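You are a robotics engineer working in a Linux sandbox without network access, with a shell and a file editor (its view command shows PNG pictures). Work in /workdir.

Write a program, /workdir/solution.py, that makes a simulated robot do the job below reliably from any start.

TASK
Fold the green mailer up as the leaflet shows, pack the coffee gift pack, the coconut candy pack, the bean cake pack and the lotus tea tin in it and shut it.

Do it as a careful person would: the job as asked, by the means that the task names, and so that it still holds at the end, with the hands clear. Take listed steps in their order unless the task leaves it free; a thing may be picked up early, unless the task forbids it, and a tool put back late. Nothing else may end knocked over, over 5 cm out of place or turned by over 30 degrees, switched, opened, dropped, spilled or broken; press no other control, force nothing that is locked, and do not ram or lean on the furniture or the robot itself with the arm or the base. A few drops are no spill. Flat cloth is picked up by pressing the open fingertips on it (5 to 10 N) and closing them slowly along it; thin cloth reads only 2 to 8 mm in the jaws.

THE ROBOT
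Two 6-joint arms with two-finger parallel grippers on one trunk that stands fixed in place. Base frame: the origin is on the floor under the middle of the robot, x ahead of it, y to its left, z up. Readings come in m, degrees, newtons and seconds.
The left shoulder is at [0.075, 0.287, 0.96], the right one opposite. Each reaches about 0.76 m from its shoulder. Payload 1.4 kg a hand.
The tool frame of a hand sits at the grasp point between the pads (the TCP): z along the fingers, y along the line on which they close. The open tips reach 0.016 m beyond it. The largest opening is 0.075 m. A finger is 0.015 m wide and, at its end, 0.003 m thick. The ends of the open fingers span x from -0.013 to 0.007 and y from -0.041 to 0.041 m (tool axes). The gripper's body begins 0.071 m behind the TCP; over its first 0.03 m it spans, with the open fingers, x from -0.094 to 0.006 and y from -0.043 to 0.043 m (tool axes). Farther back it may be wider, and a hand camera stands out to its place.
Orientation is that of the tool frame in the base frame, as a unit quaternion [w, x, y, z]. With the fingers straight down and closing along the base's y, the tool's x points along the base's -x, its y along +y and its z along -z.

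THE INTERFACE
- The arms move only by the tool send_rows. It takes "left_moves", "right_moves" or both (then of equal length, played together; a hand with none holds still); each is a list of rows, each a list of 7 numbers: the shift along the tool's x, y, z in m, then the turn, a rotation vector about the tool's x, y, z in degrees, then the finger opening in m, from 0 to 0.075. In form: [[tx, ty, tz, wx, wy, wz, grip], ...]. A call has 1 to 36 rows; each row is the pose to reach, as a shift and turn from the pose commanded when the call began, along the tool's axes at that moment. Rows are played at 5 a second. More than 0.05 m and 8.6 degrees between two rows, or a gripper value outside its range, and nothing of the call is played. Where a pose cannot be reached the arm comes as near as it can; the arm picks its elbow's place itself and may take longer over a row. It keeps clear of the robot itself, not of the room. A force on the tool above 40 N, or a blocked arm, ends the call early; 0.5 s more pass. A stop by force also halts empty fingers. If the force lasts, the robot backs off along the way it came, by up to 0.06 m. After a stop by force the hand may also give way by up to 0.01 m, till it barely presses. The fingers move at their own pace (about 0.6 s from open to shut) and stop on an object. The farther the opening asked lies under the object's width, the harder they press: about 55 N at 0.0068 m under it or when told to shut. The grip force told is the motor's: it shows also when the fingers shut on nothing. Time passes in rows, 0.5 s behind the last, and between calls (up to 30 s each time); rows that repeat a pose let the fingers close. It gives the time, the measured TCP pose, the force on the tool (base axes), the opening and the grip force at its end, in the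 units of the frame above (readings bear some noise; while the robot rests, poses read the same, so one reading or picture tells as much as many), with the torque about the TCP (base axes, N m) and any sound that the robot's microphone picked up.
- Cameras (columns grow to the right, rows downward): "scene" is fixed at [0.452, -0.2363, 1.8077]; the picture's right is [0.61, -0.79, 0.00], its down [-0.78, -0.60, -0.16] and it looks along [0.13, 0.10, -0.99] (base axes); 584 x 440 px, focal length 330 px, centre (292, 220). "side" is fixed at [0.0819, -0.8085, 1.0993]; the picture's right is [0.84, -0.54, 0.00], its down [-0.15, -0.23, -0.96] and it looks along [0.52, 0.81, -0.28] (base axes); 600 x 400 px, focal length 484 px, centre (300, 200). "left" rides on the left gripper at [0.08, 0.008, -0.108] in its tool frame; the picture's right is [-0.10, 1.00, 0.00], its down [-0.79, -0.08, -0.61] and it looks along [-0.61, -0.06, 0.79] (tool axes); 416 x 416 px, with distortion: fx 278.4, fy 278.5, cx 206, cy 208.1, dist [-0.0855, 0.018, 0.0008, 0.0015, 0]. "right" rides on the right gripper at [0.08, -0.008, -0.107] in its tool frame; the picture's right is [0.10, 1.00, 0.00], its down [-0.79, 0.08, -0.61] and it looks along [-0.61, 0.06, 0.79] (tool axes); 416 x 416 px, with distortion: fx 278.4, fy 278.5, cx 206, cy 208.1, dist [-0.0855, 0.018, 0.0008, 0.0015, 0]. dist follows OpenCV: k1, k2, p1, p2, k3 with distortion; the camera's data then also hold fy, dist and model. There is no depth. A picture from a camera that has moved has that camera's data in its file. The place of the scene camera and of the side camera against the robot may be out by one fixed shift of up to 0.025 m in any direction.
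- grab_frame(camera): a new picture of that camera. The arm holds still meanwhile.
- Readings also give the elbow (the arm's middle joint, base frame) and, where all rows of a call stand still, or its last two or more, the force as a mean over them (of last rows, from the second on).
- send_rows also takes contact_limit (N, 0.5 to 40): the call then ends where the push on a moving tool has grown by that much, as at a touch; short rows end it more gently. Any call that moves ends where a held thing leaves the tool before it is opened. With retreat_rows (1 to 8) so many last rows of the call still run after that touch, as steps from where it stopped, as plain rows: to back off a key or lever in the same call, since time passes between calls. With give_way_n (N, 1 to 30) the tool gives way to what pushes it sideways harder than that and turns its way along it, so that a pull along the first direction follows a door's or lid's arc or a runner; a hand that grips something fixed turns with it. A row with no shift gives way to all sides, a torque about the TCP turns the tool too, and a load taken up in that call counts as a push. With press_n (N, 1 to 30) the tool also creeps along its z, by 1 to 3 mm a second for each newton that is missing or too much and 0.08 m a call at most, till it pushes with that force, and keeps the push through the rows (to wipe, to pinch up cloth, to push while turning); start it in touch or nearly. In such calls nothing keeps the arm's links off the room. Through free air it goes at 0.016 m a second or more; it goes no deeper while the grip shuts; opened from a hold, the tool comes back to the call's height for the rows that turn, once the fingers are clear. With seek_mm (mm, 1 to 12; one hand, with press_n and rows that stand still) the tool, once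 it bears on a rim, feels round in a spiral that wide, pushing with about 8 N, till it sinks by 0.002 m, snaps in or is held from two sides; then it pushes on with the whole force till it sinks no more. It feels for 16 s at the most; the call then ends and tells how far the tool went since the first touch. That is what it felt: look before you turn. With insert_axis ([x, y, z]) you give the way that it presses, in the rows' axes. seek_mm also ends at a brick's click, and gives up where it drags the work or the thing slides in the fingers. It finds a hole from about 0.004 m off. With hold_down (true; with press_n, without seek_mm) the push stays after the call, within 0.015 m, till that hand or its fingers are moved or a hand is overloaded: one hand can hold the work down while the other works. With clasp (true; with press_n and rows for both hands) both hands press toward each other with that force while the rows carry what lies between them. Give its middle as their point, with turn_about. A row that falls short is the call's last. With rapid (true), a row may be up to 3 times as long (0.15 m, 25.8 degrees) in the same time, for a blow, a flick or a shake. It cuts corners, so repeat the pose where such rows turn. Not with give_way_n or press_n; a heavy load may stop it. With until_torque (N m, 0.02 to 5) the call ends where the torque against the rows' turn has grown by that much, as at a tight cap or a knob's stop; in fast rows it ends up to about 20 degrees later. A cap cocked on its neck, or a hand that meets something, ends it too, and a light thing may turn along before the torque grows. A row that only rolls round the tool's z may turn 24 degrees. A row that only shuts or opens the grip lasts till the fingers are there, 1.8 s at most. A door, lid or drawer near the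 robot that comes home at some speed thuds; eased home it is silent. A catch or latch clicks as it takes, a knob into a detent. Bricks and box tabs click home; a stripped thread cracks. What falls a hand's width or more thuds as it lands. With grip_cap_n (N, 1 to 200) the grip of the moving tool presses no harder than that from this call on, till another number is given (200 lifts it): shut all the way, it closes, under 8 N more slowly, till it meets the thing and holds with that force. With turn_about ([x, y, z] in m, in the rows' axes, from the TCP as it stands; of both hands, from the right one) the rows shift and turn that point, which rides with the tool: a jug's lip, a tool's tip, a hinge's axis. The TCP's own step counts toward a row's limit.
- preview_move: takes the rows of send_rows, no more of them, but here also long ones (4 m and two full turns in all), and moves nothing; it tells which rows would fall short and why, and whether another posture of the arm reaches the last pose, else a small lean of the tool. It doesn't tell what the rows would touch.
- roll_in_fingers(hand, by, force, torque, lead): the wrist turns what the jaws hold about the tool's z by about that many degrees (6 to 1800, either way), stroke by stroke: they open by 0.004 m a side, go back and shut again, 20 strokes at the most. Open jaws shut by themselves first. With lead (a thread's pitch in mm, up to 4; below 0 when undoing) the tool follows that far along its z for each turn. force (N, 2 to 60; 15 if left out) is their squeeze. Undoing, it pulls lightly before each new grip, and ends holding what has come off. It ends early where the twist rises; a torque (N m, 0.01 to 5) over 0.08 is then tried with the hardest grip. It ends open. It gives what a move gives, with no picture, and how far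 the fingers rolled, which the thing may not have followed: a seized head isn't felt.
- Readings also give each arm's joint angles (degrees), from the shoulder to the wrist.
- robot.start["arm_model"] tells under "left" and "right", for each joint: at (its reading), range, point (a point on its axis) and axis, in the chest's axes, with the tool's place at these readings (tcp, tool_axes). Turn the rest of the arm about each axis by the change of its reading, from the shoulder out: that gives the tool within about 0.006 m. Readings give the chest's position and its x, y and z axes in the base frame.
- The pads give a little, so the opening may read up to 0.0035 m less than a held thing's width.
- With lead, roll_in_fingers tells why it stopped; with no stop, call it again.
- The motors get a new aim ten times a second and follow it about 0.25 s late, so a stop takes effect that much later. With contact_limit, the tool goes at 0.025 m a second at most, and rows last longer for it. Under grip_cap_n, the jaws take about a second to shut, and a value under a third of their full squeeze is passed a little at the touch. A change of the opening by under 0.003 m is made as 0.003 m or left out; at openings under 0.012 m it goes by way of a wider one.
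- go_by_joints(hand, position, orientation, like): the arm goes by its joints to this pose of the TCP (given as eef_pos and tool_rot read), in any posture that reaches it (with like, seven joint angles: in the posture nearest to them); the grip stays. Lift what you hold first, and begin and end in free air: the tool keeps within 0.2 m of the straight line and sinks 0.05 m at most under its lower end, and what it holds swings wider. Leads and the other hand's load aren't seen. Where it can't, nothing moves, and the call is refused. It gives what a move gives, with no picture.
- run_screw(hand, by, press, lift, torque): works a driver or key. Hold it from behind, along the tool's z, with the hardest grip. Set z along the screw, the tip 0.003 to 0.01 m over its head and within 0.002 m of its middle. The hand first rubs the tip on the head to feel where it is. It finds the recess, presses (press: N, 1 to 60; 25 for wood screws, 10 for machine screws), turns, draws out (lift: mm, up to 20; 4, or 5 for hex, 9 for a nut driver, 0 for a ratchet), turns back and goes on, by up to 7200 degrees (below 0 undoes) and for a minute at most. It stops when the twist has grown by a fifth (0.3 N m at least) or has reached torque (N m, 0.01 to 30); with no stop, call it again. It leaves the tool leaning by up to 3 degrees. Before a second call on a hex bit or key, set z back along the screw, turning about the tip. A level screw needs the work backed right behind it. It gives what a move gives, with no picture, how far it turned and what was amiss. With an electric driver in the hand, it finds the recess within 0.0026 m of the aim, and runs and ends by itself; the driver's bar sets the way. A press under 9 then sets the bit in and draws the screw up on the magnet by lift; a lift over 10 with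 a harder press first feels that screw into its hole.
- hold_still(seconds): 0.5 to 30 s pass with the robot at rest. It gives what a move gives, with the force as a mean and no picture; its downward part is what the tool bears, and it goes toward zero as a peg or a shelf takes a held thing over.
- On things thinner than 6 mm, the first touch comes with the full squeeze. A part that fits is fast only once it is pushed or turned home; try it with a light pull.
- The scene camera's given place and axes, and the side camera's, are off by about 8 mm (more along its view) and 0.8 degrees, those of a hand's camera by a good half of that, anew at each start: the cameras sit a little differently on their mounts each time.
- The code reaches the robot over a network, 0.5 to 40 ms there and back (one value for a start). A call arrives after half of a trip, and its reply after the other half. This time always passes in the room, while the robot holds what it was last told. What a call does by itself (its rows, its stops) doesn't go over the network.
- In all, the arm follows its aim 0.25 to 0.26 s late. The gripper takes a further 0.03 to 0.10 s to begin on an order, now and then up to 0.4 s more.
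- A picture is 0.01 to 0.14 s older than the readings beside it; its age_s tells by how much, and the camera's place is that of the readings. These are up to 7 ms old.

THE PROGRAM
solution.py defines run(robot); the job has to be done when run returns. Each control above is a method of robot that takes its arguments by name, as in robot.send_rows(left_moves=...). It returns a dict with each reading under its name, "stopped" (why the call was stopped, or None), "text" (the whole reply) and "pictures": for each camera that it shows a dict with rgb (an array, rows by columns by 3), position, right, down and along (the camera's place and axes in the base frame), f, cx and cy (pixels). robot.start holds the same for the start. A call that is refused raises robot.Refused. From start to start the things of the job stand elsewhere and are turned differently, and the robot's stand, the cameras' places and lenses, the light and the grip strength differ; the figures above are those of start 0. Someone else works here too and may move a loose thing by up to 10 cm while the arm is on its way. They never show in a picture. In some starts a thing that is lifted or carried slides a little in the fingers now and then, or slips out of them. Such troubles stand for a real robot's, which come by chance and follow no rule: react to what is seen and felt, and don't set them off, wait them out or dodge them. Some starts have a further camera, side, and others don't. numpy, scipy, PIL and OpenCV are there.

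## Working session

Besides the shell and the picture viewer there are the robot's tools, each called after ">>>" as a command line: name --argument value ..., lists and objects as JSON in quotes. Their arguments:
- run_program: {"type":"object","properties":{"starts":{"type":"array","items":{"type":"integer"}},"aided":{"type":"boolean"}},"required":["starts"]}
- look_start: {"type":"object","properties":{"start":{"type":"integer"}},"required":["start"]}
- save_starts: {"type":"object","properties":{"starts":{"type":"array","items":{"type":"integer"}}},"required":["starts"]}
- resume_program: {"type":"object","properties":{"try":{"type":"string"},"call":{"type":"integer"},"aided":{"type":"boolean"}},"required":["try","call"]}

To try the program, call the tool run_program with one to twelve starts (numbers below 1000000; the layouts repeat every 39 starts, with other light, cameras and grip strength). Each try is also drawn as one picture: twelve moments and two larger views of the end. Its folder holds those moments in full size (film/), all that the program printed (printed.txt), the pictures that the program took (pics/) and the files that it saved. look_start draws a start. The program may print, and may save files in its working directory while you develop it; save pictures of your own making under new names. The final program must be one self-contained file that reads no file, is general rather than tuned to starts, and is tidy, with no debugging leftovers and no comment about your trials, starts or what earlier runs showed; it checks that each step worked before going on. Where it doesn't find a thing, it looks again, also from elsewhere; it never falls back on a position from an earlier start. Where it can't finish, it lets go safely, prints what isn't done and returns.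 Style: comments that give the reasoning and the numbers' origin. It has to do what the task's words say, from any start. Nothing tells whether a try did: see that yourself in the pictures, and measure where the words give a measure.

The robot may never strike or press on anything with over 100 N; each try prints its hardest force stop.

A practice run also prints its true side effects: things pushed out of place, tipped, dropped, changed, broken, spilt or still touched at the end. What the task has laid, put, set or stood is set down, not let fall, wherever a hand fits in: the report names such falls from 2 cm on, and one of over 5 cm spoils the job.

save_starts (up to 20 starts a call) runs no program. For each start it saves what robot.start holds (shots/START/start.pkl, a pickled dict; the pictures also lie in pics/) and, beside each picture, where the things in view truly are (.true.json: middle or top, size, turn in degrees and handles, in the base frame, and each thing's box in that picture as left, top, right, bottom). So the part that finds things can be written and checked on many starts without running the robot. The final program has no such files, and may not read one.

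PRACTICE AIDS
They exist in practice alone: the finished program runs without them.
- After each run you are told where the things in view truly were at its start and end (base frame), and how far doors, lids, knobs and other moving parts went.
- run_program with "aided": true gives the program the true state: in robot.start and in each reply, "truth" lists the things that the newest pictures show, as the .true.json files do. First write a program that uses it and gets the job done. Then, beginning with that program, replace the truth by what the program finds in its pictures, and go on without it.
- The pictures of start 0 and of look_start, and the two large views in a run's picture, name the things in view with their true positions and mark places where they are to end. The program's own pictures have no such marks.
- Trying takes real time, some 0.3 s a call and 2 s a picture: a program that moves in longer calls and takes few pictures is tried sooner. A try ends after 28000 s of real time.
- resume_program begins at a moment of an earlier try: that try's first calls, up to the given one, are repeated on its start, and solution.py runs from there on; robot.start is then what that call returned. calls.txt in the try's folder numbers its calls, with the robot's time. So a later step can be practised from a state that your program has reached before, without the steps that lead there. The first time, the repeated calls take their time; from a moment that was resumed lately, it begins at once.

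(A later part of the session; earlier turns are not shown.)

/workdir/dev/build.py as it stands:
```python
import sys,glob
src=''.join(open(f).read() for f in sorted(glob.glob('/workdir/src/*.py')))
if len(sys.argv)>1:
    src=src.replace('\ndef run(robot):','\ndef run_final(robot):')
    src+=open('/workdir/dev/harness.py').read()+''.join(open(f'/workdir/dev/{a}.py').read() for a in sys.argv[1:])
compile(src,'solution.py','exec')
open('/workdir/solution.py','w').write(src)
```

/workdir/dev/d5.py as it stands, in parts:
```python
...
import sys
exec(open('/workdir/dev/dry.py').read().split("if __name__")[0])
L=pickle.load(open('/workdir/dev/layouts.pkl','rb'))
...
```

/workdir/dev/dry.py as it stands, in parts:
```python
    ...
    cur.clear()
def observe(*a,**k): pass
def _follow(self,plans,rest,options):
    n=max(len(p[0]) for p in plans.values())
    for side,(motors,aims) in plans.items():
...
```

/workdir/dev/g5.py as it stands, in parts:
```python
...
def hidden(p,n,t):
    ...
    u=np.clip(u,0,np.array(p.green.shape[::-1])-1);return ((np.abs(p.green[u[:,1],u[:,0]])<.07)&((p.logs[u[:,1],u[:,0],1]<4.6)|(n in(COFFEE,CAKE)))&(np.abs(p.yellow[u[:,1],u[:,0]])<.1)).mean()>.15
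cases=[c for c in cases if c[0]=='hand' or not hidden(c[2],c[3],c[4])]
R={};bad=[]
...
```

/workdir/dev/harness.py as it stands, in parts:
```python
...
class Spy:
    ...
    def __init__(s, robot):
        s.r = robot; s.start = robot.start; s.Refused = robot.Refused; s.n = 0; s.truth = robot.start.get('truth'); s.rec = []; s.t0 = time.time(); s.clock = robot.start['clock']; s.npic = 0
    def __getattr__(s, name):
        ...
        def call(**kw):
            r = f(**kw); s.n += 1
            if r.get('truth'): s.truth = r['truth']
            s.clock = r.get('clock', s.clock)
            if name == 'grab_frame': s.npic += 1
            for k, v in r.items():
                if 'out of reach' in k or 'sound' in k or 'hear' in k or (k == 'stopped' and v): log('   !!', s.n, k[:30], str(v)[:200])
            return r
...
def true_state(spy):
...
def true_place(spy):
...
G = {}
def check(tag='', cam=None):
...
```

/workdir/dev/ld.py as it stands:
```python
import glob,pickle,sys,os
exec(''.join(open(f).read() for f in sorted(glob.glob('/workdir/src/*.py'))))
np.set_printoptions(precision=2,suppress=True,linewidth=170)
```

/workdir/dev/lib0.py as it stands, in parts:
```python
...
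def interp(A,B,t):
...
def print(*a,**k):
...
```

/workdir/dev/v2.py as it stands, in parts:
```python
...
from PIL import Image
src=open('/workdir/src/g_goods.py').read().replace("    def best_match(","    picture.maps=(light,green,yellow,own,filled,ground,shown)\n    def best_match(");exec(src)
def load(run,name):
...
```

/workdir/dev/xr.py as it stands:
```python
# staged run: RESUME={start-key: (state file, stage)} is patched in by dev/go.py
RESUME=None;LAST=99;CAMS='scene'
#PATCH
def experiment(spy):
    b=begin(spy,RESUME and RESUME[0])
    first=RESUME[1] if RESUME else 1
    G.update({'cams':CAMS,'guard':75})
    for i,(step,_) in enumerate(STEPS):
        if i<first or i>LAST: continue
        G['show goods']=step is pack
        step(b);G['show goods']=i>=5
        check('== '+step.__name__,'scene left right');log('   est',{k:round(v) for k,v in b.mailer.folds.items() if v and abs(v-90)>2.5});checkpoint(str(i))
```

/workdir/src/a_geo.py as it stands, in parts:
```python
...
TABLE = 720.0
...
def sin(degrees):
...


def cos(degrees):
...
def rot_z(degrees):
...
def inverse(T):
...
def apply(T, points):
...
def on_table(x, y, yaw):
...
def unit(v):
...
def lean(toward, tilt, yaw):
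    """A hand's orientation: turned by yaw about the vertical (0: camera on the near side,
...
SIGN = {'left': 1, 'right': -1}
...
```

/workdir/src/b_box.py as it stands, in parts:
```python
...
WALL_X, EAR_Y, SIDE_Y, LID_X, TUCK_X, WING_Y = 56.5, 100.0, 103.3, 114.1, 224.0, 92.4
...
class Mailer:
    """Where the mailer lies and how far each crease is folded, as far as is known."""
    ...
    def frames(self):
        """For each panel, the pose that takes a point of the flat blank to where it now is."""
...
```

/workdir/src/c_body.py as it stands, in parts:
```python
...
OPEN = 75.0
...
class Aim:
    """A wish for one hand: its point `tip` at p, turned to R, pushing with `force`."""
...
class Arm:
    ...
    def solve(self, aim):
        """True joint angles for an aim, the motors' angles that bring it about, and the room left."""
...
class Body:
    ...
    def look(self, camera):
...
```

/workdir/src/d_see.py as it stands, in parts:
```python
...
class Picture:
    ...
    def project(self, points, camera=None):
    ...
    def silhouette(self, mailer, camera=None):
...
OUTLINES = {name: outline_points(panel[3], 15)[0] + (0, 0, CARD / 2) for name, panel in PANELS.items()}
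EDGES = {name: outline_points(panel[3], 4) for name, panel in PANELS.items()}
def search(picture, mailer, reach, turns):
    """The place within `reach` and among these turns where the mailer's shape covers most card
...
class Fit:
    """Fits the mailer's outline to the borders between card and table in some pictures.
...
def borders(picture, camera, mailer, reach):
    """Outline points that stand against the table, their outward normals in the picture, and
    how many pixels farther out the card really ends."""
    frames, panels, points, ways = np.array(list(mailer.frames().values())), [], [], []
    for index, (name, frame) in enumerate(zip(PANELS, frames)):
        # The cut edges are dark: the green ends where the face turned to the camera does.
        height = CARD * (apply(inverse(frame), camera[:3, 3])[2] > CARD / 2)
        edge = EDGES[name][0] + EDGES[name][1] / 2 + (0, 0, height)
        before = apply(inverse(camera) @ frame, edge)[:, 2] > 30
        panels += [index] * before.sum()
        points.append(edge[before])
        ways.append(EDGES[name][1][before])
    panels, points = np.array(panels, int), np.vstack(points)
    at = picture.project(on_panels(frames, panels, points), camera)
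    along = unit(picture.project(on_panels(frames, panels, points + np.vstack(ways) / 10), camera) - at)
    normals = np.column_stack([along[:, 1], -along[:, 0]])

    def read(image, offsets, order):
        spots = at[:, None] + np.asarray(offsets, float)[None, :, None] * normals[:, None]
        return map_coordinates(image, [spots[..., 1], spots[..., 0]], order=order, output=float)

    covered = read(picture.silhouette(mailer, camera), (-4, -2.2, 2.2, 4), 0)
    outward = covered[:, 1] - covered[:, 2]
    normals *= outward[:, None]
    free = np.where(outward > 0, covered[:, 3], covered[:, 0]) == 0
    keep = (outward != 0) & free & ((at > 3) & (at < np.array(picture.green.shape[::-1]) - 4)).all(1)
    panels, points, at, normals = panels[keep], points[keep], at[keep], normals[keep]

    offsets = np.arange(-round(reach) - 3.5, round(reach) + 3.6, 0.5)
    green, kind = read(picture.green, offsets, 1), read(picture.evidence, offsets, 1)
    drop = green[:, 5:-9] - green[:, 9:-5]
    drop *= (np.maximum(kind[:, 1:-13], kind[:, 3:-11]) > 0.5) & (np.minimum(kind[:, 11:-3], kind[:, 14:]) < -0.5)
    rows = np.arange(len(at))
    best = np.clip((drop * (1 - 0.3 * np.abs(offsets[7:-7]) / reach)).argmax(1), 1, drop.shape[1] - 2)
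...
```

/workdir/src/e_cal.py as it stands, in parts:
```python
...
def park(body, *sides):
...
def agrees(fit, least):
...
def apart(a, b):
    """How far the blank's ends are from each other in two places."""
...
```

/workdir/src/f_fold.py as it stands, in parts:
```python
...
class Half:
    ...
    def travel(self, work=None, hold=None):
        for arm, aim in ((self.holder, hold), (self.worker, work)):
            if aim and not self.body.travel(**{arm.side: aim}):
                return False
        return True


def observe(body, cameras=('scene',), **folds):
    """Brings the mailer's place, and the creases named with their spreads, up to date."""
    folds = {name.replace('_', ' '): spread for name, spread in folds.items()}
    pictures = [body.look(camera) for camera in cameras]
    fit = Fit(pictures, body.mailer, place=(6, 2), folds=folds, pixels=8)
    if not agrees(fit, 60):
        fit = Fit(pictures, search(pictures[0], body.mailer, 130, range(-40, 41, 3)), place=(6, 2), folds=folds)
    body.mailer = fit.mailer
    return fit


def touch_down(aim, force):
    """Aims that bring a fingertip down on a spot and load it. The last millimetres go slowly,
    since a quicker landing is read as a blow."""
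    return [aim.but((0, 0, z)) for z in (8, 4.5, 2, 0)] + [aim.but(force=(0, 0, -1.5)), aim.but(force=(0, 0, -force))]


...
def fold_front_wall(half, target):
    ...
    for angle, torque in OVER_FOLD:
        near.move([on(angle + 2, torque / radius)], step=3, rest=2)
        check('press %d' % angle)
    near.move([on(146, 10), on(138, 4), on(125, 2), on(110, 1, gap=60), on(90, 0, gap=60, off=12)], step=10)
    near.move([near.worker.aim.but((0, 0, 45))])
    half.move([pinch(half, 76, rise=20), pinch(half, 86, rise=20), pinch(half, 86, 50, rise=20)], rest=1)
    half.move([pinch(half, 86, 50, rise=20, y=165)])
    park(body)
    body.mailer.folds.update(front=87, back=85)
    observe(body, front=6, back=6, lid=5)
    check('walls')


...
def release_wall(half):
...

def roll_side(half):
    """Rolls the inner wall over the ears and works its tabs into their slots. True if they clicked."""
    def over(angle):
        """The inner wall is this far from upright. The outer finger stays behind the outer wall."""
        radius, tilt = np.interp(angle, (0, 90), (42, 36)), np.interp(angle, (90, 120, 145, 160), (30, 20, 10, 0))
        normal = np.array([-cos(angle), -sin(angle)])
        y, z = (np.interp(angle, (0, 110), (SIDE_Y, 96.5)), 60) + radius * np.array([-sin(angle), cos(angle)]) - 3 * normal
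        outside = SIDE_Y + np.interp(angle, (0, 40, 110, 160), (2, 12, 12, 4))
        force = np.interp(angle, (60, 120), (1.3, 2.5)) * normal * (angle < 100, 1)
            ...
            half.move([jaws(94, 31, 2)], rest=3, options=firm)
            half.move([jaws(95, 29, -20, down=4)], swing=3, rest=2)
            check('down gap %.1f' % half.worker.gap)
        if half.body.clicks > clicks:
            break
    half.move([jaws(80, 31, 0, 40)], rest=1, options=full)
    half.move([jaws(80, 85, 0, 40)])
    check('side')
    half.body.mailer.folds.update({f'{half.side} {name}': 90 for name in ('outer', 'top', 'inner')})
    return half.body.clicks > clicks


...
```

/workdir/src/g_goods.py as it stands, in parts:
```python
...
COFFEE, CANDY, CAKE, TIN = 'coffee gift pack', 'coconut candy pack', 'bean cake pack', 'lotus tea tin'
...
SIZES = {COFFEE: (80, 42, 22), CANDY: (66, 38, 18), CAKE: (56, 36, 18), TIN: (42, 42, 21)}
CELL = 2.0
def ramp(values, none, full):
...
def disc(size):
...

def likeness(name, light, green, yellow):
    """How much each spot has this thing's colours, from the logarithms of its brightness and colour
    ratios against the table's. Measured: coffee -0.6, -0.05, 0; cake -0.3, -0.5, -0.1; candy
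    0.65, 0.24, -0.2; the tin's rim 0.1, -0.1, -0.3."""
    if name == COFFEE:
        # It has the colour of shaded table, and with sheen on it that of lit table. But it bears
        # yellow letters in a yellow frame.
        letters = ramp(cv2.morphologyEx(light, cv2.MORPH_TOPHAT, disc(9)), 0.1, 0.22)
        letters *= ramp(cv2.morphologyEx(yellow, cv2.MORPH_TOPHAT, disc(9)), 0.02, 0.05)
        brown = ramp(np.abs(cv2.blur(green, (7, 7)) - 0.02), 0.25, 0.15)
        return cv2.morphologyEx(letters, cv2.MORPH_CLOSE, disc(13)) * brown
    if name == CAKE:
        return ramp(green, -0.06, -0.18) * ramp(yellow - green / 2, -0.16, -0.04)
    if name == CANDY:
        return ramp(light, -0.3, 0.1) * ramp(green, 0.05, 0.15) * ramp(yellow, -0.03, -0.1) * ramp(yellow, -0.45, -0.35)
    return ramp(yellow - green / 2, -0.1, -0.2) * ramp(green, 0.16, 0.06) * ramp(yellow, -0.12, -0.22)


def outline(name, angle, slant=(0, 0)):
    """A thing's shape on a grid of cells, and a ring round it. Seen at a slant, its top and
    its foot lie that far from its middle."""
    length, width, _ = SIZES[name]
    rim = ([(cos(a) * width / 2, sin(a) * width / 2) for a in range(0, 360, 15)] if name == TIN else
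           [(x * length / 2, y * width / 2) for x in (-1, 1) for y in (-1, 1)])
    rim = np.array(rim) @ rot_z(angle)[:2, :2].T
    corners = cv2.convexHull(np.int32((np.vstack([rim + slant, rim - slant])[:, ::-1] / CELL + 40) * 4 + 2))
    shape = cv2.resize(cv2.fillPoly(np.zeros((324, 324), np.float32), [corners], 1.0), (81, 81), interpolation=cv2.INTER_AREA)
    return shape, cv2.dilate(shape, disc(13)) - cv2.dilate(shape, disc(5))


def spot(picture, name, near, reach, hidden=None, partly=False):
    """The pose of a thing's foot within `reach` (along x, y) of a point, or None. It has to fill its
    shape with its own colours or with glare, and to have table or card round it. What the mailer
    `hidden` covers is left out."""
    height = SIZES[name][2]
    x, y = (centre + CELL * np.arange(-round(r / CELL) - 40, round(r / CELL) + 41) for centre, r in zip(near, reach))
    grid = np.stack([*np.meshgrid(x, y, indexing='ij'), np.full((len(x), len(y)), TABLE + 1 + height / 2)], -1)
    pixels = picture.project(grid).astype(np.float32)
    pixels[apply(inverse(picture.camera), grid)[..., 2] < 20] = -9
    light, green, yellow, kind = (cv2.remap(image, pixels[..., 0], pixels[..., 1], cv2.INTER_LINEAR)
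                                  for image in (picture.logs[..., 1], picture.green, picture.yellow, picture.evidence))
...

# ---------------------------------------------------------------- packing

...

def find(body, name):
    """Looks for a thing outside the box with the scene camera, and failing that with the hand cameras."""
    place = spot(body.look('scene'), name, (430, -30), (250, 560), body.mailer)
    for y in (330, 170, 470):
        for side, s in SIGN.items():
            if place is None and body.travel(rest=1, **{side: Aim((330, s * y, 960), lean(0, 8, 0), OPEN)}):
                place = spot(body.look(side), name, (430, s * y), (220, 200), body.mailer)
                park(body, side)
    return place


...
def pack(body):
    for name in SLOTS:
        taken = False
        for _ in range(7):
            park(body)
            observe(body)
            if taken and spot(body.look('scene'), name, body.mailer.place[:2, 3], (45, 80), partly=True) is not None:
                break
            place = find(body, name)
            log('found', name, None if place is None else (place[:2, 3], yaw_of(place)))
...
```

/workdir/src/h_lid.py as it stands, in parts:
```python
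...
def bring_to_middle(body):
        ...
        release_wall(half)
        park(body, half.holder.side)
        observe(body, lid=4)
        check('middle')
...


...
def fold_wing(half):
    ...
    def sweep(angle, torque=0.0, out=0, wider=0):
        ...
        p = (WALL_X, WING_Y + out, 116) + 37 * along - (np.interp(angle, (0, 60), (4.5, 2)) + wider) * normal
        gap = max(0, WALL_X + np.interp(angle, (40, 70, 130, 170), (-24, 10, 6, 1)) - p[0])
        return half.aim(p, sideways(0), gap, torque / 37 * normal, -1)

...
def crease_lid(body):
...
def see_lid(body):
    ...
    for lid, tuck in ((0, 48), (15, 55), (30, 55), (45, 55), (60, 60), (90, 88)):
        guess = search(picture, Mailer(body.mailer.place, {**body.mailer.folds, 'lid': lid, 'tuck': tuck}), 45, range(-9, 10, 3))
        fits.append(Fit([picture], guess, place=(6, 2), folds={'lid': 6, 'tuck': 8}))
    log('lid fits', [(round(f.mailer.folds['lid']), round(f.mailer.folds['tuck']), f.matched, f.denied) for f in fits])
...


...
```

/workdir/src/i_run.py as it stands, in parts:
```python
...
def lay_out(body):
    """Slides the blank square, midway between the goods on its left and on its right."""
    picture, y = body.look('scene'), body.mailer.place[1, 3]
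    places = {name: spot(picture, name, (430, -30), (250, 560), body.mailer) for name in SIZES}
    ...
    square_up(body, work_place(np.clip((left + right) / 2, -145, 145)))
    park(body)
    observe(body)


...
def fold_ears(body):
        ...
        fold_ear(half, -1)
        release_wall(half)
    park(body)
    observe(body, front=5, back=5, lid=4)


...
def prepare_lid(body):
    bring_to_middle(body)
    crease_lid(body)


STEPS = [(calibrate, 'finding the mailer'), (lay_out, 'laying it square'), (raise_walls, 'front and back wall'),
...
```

View /workdir/v/m.png

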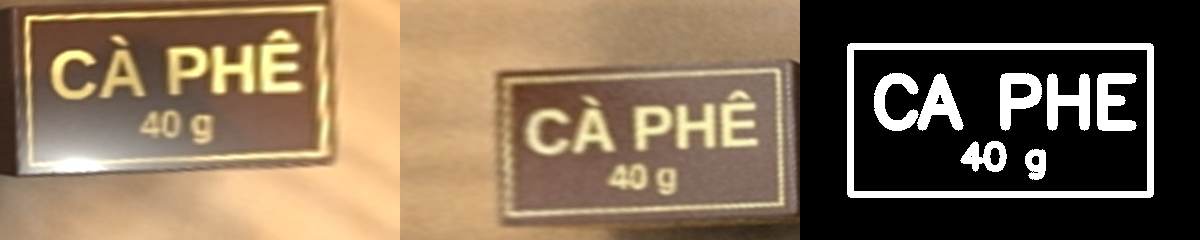

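```bash
cd /workdir; python3 - <<'E'
s=open('src/g_goods.py').read()
a=s.index("def likeness(");b=s.index("# ---------------------------------------------------------------- packing")
s=s[:a]+'''def likeness(name, light, green, yellow):
    """How much each spot has this thing's colours, from the logarithms of its brightness and colour
    ratios against the table's. Measured: coffee -0.6, -0.05, 0; cake -0.3, -0.5, -0.1; candy
    0.65, 0.24, -0.2; the tin's rim 0.1, -0.1, -0.3. Sheen takes them all toward white."""
    if name == COFFEE:
        return ramp(np.abs(green - 0.03), 0.25, 0.15) * ramp(light, 0.5, 0.25)
    if name == CAKE:
        return ramp(green, -0.06, -0.18) * ramp(yellow - green / 2, -0.16, -0.04)
    if name == CANDY:
        return ramp(light, -0.3, 0.1) * ramp(green, 0.05, 0.15) * ramp(yellow, -0.03, -0.1) * ramp(yellow, -0.45, -0.35)
    return ramp(yellow - green / 2, -0.1, -0.2) * ramp(green, 0.16, 0.06) * ramp(yellow, -0.12, -0.22)


def outline(name, angle, slant=(0, 0)):
    """A thing's shape on a grid of cells, and a ring round it. Seen at a slant, its top and
    its foot lie that far from its middle."""
    length, width, _ = SIZES[name]
    rim = ([(cos(a) * width / 2, sin(a) * width / 2) for a in range(0, 360, 15)] if name == TIN else
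           [(x * length / 2, y * width / 2) for x in (-1, 1) for y in (-1, 1)])
    rim = np.array(rim) @ rot_z(angle)[:2, :2].T
    corners = cv2.convexHull(np.int32((np.vstack([rim + slant, rim - slant])[:, ::-1] / CELL + 40) * 4 + 2))
    shape = cv2.resize(cv2.fillPoly(np.zeros((324, 324), np.float32), [corners], 1.0), (81, 81), interpolation=cv2.INTER_AREA)
    return shape, cv2.dilate(shape, disc(13)) - cv2.dilate(shape, disc(5))


def coffee_print(angle):
    """The frame and the letters on the coffee pack as measured on pictures, drawn 4 dots to the mm."""
    ink = cv2.rectangle(np.zeros((648, 648), np.uint8), (176, 251), (472, 397), 255, 5)
    for text, at, size, stroke in (('CA', (196, 326), 2.25, 11), ('PHE', (311, 326), 2.25, 11), ('40g', (290, 366), 1.15, 5)):
        cv2.putText(ink, text, at, cv2.FONT_HERSHEY_SIMPLEX, size, 255, stroke)
    ink = cv2.warpAffine(ink, cv2.getRotationMatrix2D((323.5, 323.5), angle - 90, 1), ink.shape)
    return cv2.GaussianBlur(cv2.resize(np.float32(ink), (81, 81), interpolation=cv2.INTER_AREA), (0, 0), 0.8)


def mean_under(image, mask):
    return cv2.matchTemplate(image, mask / mask.sum(), cv2.TM_CCORR)


def correlation(image, pattern, mask):
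    pattern = mask * (pattern - (mask * pattern).sum() / mask.sum())
    spread = np.maximum(mean_under(image * image, mask) - mean_under(image, mask) ** 2, 0.07 ** 2)   # more than the grain's
    return cv2.matchTemplate(image, pattern, cv2.TM_CCORR) / np.sqrt(spread * mask.sum() * (pattern ** 2).sum())


def spot(picture, name, near, reach, hidden=None, partly=False):
    """The pose of a thing's foot within `reach` (along x, y) of a point, or None. It has to fill its
    shape with its own colours or with glare, and to have table or card round it. The coffee pack is
    as brown as the table, so it is known by its print. What the mailer `hidden` covers is left out."""
    height = SIZES[name][2] * (1 if name == COFFEE else 0.5)
    x, y = (centre + CELL * np.arange(-round(r / CELL) - 40, round(r / CELL) + 41) for centre, r in zip(near, reach))
    grid = np.stack([*np.meshgrid(x, y, indexing='ij'), np.full((len(x), len(y)), TABLE + 1 + height)], -1)
    pixels = picture.project(grid).astype(np.float32)
    pixels[apply(inverse(picture.camera), grid)[..., 2] < 20] = -9
    light, green, yellow, kind = (cv2.remap(image, pixels[..., 0], pixels[..., 1], cv2.INTER_LINEAR)
                                  for image in (picture.logs[..., 1], picture.green, picture.yellow, picture.evidence))
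    table, shown = kind < -0.5, light > 1
    if hidden:
        shown &= cv2.remap(picture.silhouette(hidden), pixels[..., 0], pixels[..., 1], cv2.INTER_NEAREST) == 0
    if table.sum() < 300:
        return None
    shade = np.where(table, light, np.median(light[table]))
    light = light - cv2.medianBlur(np.uint8(np.clip(shade * 40, 0, 255)), 61) / np.float32(40)
    green, yellow = green - np.median(green[table]), yellow - np.median(yellow[table])
    own = likeness(name, light, green, yellow) * shown
    glare = ramp(yellow, -0.12, -0.2) * ramp(light, -0.7, -0.4) * (kind < 0.5) * shown
    filled = cv2.morphologyEx(np.maximum(own, glare), cv2.MORPH_CLOSE, disc(5))
    marks = cv2.morphologyEx(cv2.GaussianBlur(light, (0, 0), 0.6), cv2.MORPH_TOPHAT, disc(11))

    def score(angle, slant, window):
        shape, ring = outline(name, angle, slant)
        true = mean_under(own[window], shape)
        if name == COFFEE:
            free = ramp(mean_under(np.abs(kind[window]), ring), 0.3, 0.6)
            return correlation(marks[window], coffee_print(angle), shape) * free * ramp(true, 0.4, 0.7)
        free = mean_under((np.abs(kind) * (1 - filled))[window], ring)
        return mean_under(filled[window], shape) * np.sqrt(np.abs(free) * (0.4 + 0.6 * free)) * ramp(true, 0.03, 0.2)

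    def best_match(angles, slant, window):
        scores = {angle: score(angle, slant, window) for angle in ((0,) if name == TIN else angles)}
        angle = max(scores, key=lambda a: scores[a].max())
        at = np.unravel_index(scores[angle].argmax(), scores[angle].shape)
        return scores[angle].max(), angle, np.add(at, [w.start for w in window])

    _, angle, at = best_match(range(0, 360, 8) if name == COFFEE else range(-90, 90, 15), (0, 0), (slice(0, None),) * 2)
    ray = grid[at[0] + 40, at[1] + 40] - picture.camera[:3, 3]
    window = tuple(slice(max(0, i - 12), i + 93) for i in at)
    best, angle, at = best_match(range(angle - 16, angle + 17, 2), ray[:2] / ray[2] * (SIZES[name][2] - height), window)
    picture.score = best
    return on_table(x[at[0] + 40], y[at[1] + 40], angle) if best > (0.4 if partly else 0.55 if name == COFFEE else 0.62) else None


'''+s[b:]
open('src/g_goods.py','w').write(s)
s=open('dev/g5.py').read()
s=s.replace("cases=[c for c in cases if c[0]=='hand' or not hidden(c[2],c[3],c[4])]","absent=[c for c in cases if c[0]=='scene' and hidden(c[2],c[3],c[4])]\ncases=[c for c in cases if c[0]=='hand' or not hidden(c[2],c[3],c[4])]")
s+='''
F={}
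for kind,tag,p,n,t,near,reach in absent:
    p.score=0;T=spot(p,n,near,reach)
    F.setdefault(n,[]).append((round(float(p.score),2),tag,'-' if T is None else int(np.hypot(*(T[:2,3]-t[:2])))))
for n,v in F.items(): print('hidden',n,sorted(v)[::-1][:9])
'''
open('dev/g5.py','w').write(s)
E
time python3 dev/g5.py coff
```

```text
('scene', 'coffee gift pack') 26 of 29 false 0 score [0.6  0.62 0.75] ang [-4. -1.  1.] miss [0.48 0.48 0.48]
('hand', 'coffee gift pack') 4 of 6 false 0 score [0.58 0.59 0.6 ] ang [-0.  2.  2.] miss [0.41 0.46]
hidden coffee gift pack [(0.8, '23', 34), (0.72, '40', 23), (0.67, '5', 45), (0.65, '44', 11), (0.65, '34', 24), (0.59, '53', 15), (0.58, '42', 33), (0.54, '12', '-'), (0.51, '17', '-')]
real	0m54.075s
user	0m55.557s
sys	0m2.384s
```

View /workdir/v/m.png

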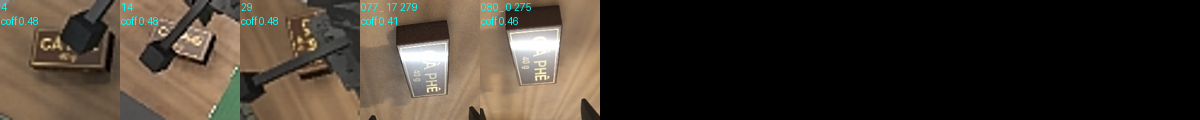

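```bash
cd /workdir; python3 - <<'E'
s=open('src/g_goods.py').read()
s=s.replace("""    marks = cv2.morphologyEx(cv2.GaussianBlur(light, (0, 0), 0.6), cv2.MORPH_TOPHAT, disc(11))
""","""    marks = sum(ramp(cv2.morphologyEx(image, cv2.MORPH_TOPHAT, disc(9)), 0, full) for image, full in ((light, 0.7), (yellow, 0.25)))
    marks = cv2.GaussianBlur(marks / 2, (0, 0), 0.8)
""")
s=s.replace("* free * ramp(true, 0.4, 0.7)","* free * ramp(true, 0.1, 0.3) * ramp(mean_under(filled[window], shape), 0.4, 0.7)")
s=s.replace("0.07 ** 2)","0.06 ** 2)").replace("(0, 0), 0.8)\n\n\ndef mean","(0, 0), 1.0)\n\n\ndef mean")
open('src/g_goods.py','w').write(s)
E
python3 dev/g5.py coff
```

```text
('scene', 'coffee gift pack') 25 of 29 false 4 score [0.57 0.59 0.7 ] ang [-2. -1.  4.] miss [0.59 0.59 0.61 0.64]
('hand', 'coffee gift pack') 6 of 6 false 0 score [0.63 0.65 0.75] ang [-3. -0.  2.] miss []
hidden coffee gift pack [(0.75, '23', 34), (0.73, '34', 24), (0.7, '40', 25), (0.69, '5', 46), (0.65, '30', 645), (0.61, '51', 637), (0.6, '37', 653), (0.6, '13', 629), (0.6, '12', 30)]
```

```bash
cd /workdir; python3 - <<'E'
s=open('src/g_goods.py').read()
s=s.replace("return ramp(np.abs(green - 0.03), 0.25, 0.15) * ramp(light, 0.5, 0.25)","return ramp(np.abs(cv2.blur(green, (5, 5))), 0.2, 0.12) * ramp(cv2.blur(light, (5, 5)), 0.35, 0.15)")
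s=s.replace("ramp(true, 0.1, 0.3) * ramp(mean_under(filled[window], shape), 0.4, 0.7)","ramp(true, 0.12, 0.35)")
open('src/g_goods.py','w').write(s)
E
python3 dev/g5.py coff
```

```text
('scene', 'coffee gift pack') 26 of 29 false 3 score [0.57 0.58 0.7 ] ang [-2. -1. 81.] miss [0.59 0.61 0.64]
('hand', 'coffee gift pack') 6 of 6 false 0 score [0.63 0.65 0.75] ang [-3. -0.  2.] miss []
hidden coffee gift pack [(0.75, '23', 34), (0.73, '34', 24), (0.7, '40', 25), (0.69, '5', 46), (0.65, '30', 645), (0.61, '51', 637), (0.6, '37', 653), (0.6, '13', 629), (0.6, '12', 30)]
```

View /workdir/v/m.png

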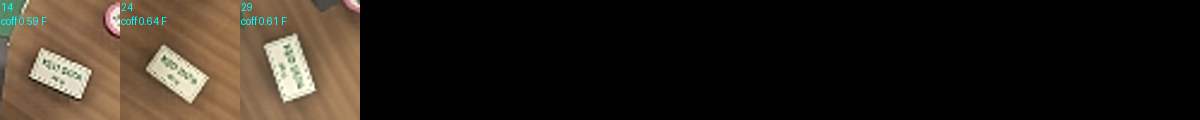

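```bash
cd /workdir; python3 - <<'E'
s=open('src/g_goods.py').read()
s=s.replace("""    marks = sum(ramp(cv2.morphologyEx(image, cv2.MORPH_TOPHAT, disc(9)), 0, full) for image, full in ((light, 0.7), (yellow, 0.25)))
    marks = cv2.GaussianBlur(marks / 2, (0, 0), 0.8)
""","""    brighter, yellower = (cv2.morphologyEx(image, cv2.MORPH_TOPHAT, disc(9)) for image in (light, yellow))
    marks = ramp(brighter, 0, 1.4) * (1 - likeness(CANDY, light, green, yellow)) + ramp(yellower, 0, 0.5)
    marks = cv2.GaussianBlur(np.minimum(marks, 0.8), (0, 0), 0.8)
""")
open('src/g_goods.py','w').write(s)
E
python3 dev/g5.py coff
```

```text
('scene', 'coffee gift pack') 27 of 29 false 1 score [0.57 0.57 0.7 ] ang [-6. -1. 81.] miss [0.49 0.57]
('hand', 'coffee gift pack') 6 of 6 false 0 score [0.62 0.63 0.75] ang [-3. -0.  6.] miss []
hidden coffee gift pack [(0.75, '23', 34), (0.72, '34', 24), (0.69, '5', 46), (0.69, '40', 25), (0.6, '12', 30), (0.59, '53', 17), (0.59, '22', 914), (0.58, '42', 31), (0.58, '32', 939)]
```

```bash
cd /workdir; python3 - <<'E'
s=open('src/d_see.py').read()
s=s.replace("""    frames, panels, points, ways = np.array(list(mailer.frames().values())), [], [], []
""","""    frames, panels, points, ways = np.array(list(mailer.frames().values())), [], [], []
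    unsure = np.zeros(picture.green.shape, np.uint8)
""")
s=s.replace("""        ways.append(EDGES[name][1][before])
""","""        ways.append(EDGES[name][1][before])
        # A wall seen from outside as a mere sliver is lost beside its cut edge, which is as brown as the table.
        corners = np.float32(picture.project(apply(frame, OUTLINES[name]), camera))
        if name in ('front', 'back', 'lid', 'tuck') and not height and min(cv2.minAreaRect(corners)[1]) < 4.5:
            cv2.polylines(unsure, [np.int32(corners)], True, 1, 5)
""")
s=s.replace("""    keep = (outward != 0) & free & ((at > 3)""","""    free &= read(unsure, (0,), 0)[:, 0] == 0
    keep = (outward != 0) & free & ((at > 3)""")
s=s.replace("# The cut edges are dark: the green ends","# The cut edges are brown: the green ends")
open('src/d_see.py','w').write(s)

s=open('src/f_fold.py').read()
a=s.index("def observe(");b=s.index("def touch_down(")
s=s[:a]+'''def observe(body, pictures=None, **folds):
    """Brings the mailer's place, and the creases named with their spreads, up to date."""
    folds = {name.replace('_', ' '): spread for name, spread in folds.items()}
    pictures = pictures or [body.look('scene')]
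    fit = Fit(pictures, body.mailer, place=(6, 2), folds=folds, pixels=8)
    if not agrees(fit, 60):
        fit = Fit(pictures, search(pictures[0], body.mailer, 130, range(-40, 41, 3)), place=(6, 2), folds=folds)
    body.mailer = fit.mailer
    return fit


def survey(body):
    """Pictures of the box from the scene camera and from both hands, held before its front corners.
    From above alone, upright walls do not show well."""
    pictures = []
    for side, s in SIGN.items():
        park(body, side)
    pictures.append(body.look('scene'))
    for side, s in SIGN.items():
        arm, aims = body.arms[side], []
        for toward, distance in ((-55, 420), (-70, 420), (-45, 380), (-80, 380)):
            R = lean(s * toward, 30, s * toward)
            aims.append(Aim(apply(body.mailer.place, (10, 0, 70)) - R @ (distance * unit((-0.4, 0, 1)) + (80, 0, -124)), R, OPEN))
        aim = max(aims, key=lambda aim: min(8, arm.solve(aim)[2]))
        if body.travel(rest=1, **{side: aim}):
            pictures.append(body.look(side))
    keep(body, pictures)
    return pictures


'''+s[b:]
s=s.replace("""    observe(body, front=6, back=6, lid=5)
    check('walls')""","""    observe(body, survey(body), front=6, back=6, lid=5)
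    check('walls')""").replace("""    park(body)
    body.mailer.folds.update(front=87, back=85)""","""    body.mailer.folds.update(front=87, back=85)""")
s=s.replace("""    half.body.mailer.folds.update({f'{half.side} {name}': 90 for name in ('outer', 'top', 'inner')})""",
"""    half.body.mailer.folds.update({f'{half.side} {name}': angle for name, angle in LOCKED.items()}, front=89.5, back=89.5)""")
s=s.replace("def roll_side(half):","""# How a side wall and its ears stand once the tabs are in their slots.
LOCKED = {'outer': 89.5, 'top': 81, 'inner': 98.5, 'front ear': 89.5, 'back ear': 89.5}


def roll_side(half):""")
open('src/f_fold.py','w').write(s)

s=open('src/i_run.py').read()
s=s.replace("""        release_wall(half)
    park(body)
    observe(body, front=5, back=5, lid=4)""","""        release_wall(half)
    observe(body, survey(body), front=5, back=5, lid=4)""").replace("""[::-1])
    park(body)
    observe(body, front=5, back=5, lid=4)""","""[::-1])
    observe(body, survey(body), lid=3, left_wing=8, right_wing=8)""").replace("""    crease_lid(body)
""","""    crease_lid(body)
    survey(body)
""")
open('src/i_run.py','w').write(s)

s=open('src/h_lid.py').read()
s=s.replace("""        park(body, half.holder.side)
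        observe(body, lid=4)""","""        observe(body, survey(body), lid=3)""")
s=s.replace("""        gap = max(0, WALL_X + np.interp(angle, (40, 70, 130, 170), (-24, 10, 6, 1)) - p[0])""","""        gap = 45 if angle <= 90 else WALL_X + np.interp(angle, (90, 130, 170), (8.5, 6, 1)) - p[0]""")
s=s.replace("""    park(body)
    picture, fits = body.look('scene'), []""","""    pictures, fits = survey(body), []""").replace("search(picture, Mailer(body.mailer.place, {**body","search(pictures[0], Mailer(body.mailer.place, {**body").replace("Fit([picture], guess, place=(6, 2), folds={'lid': 6","Fit(pictures, guess, place=(6, 2), folds={'lid': 6")
open('src/h_lid.py','w').write(s)

s=open('src/g_goods.py').read()
s=s.replace('''def find(body, name):
    """Looks for a thing outside the box with the scene camera, and failing that with the hand cameras."""
    place = spot(body.look('scene'), name, (430, -30), (250, 560), body.mailer)''','''def follow_box(body):
    """Goes by the scene camera alone only if the box has clearly been moved."""
    known = body.mailer
    observe(body)
    if apart(body.mailer.place, known.place) < 12:
        body.mailer = known


def find(body, name, closely):
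    """Looks for a thing outside the box with the scene camera, and failing that with the hand cameras."""
    place = None if closely else spot(body.look('scene'), name, (430, -30), (250, 560), body.mailer)''')
s=s.replace("""        return False
    observe(body)""","""        return False
    follow_box(body)""").replace("""        for _ in range(7):
            park(body)
            observe(body)""","""        for attempt in range(7):
            park(body)
            follow_box(body)""").replace("place = find(body, name)","place = find(body, name, attempt % 3 == 2)")
open('src/g_goods.py','w').write(s)
s=open('dev/harness.py').read()
s+='''def keep(b, pictures):
    box, f = true_state(b.robot); G.setdefault('folds', {}).update(G.get('seen', {}))
    pickle.dump(dict(pics=[dict(rgb=p.rgb, f=p.focal[0], fy=p.focal[1], cx=p.centre[0], cy=p.centre[1], dist=p.dist, camera=p.camera, slack=p.slack) for p in pictures], casts=b.casts,
        place=b.mailer.place, folds=dict(b.mailer.folds), true=inverse(G['gauge']) @ b.robot.place, true_folds={k: v for k, (n, v) in b.robot.folds.items() if n > b.robot.n - 8}), open('survey_%03d.pkl' % b.robot.n, 'wb'))
'''
s=s.replace("            if r.get('truth'): s.truth = r['truth']\n","""            if r.get('truth'):
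                s.truth = r['truth']; box, folds = true_state(s); s.folds.update({k: (s.n, v) for k, v in folds.items()})
                if box: s.place = true_place(s)
""").replace("s.npic = 0","s.npic = 0; s.folds = {}; s.place = np.eye(4)")
open('dev/harness.py','w').write(s)
s=open('dev/xr.py').read().replace("'scene left right')","'scene')");open('dev/xr.py','w').write(s)
s=open('dev/dry.py').read().replace("def observe(*a,**k): pass","def observe(*a,**k): pass\ndef keep(*a): pass\nBody.look=lambda *a:None");open('dev/dry.py','w').write(s)
E
BOX="{'front':90,'back':90,'left outer':90,'left top':90,'left inner':90,'right outer':90,'right top':90,'right inner':90,'left front ear':90,'left back ear':90,'right front ear':90,'right back ear':90}"; echo "$BOX" > dev/BOX
echo survey; X=392 python3 dev/dry.py "survey(b);check('s');park(b)" "$BOX" "(-145,-60,0,90)"; echo crease; X=385 python3 dev/dry.py "crease_lid(b)" "$BOX" "(-14,0,14)"
```

```text
survey
crease
```

```bash
cd /workdir && wc -l src/*.py && cat src/i_run.py && cat dev/go.py && cat dev/xr.py
```

```text
  172 src/a_geo.py
   69 src/b_box.py
  283 src/c_body.py
  187 src/d_see.py
  135 src/e_cal.py
  417 src/f_fold.py
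  261 src/g_goods.py
  200 src/h_lid.py
   64 src/i_run.py
 1788 total


# ---------------------------------------------------------------- the job

def halves(body):
    """The half of the hand that is farther from the mailer, and that of the nearer one."""
    return [Half(body, side) for side in sorted(SIGN, key=lambda side: SIGN[side] * body.mailer.place[1, 3])]


def work_place(y):
    """Nearer than this the hands meet the deck, and farther out the far one cannot reach."""
    return on_table(398 - abs(y) / 11, y, 0)


def lay_out(body):
    """Slides the blank square, midway between the goods on its left and on its right."""
    picture, y = body.look('scene'), body.mailer.place[1, 3]
    places = {name: spot(picture, name, (430, -30), (250, 560), body.mailer) for name in SIZES}
    ends = [place[1, 3] + s * SIZES[name][0] / 2 for name, place in places.items() if place is not None for s in (-1, 1)]
    left = min([end for end in ends if end > y], default=y + 290)
    right = max([end for end in ends if end < y], default=y - 290)
    log('goods', {k[:4]: None if v is None else v[:2, 3] for k, v in places.items()}, left, right)
    square_up(body, work_place(np.clip((left + right) / 2, -145, 145)))
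    park(body)
    observe(body)


def raise_walls(body):
    far, _ = halves(body)
    target = work_place(body.mailer.place[1, 3])
    fold_back_wall(far)
    crease_back_wall(far)
    fold_front_wall(far, target)


def fold_ears(body):
    for half in halves(body)[::-1]:
        hold_wall(half)
        fold_ear(half, 1)
        fold_ear(half, -1)
        release_wall(half)
    observe(body, survey(body), front=5, back=5, lid=4)


def close_sides(body):
    fold_sides(*halves(body)[::-1])
    observe(body, survey(body), lid=3, left_wing=8, right_wing=8)


def prepare_lid(body):
    bring_to_middle(body)
    crease_lid(body)
    survey(body)


STEPS = [(calibrate, 'finding the mailer'), (lay_out, 'laying it square'), (raise_walls, 'front and back wall'),
         (fold_ears, 'ears'), (close_sides, 'side walls'), (pack, 'packing'), (prepare_lid, 'wings and tuck'),
         (shut_lid, 'shutting the lid')]


def run(robot):
    body = Body(robot)
    for step, _ in STEPS:
        step(body)
# go.py [run stage] [LAST=n] : builds solution.py for a staged run; with run+stage resumes after that stage's checkpoint
import sys,glob,pickle,subprocess,re
a=[x for x in sys.argv[1:] if '=' not in x];patch=[x for x in sys.argv[1:] if '=' in x]
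if a:
    d=glob.glob(f'/workdir/runs/{a[0]}_*')[0];f=f'{d}/state_{a[1]}.pkl'
    patch.append(f'RESUME={(f,int(a[1])+1)!r}');print('resume',d.split('/')[-1],'call',pickle.load(open(f,'rb'))['n'])
subprocess.run(['python3','/workdir/dev/build.py','xr'],check=True)
s=open('/workdir/solution.py').read().replace('#PATCH','\n'.join(patch));open('/workdir/solution.py','w').write(s)
# staged run: RESUME={start-key: (state file, stage)} is patched in by dev/go.py
RESUME=None;LAST=99;CAMS='scene'
#PATCH
def experiment(spy):
    b=begin(spy,RESUME and RESUME[0])
    first=RESUME[1] if RESUME else 1
    G.update({'cams':CAMS,'guard':75})
    for i,(step,_) in enumerate(STEPS):
        if i<first or i>LAST: continue
        G['show goods']=step is pack
        step(b);G['show goods']=i>=5
        check('== '+step.__name__,'scene');log('   est',{k:round(v) for k,v in b.mailer.folds.items() if v and abs(v-90)>2.5});checkpoint(str(i))
```

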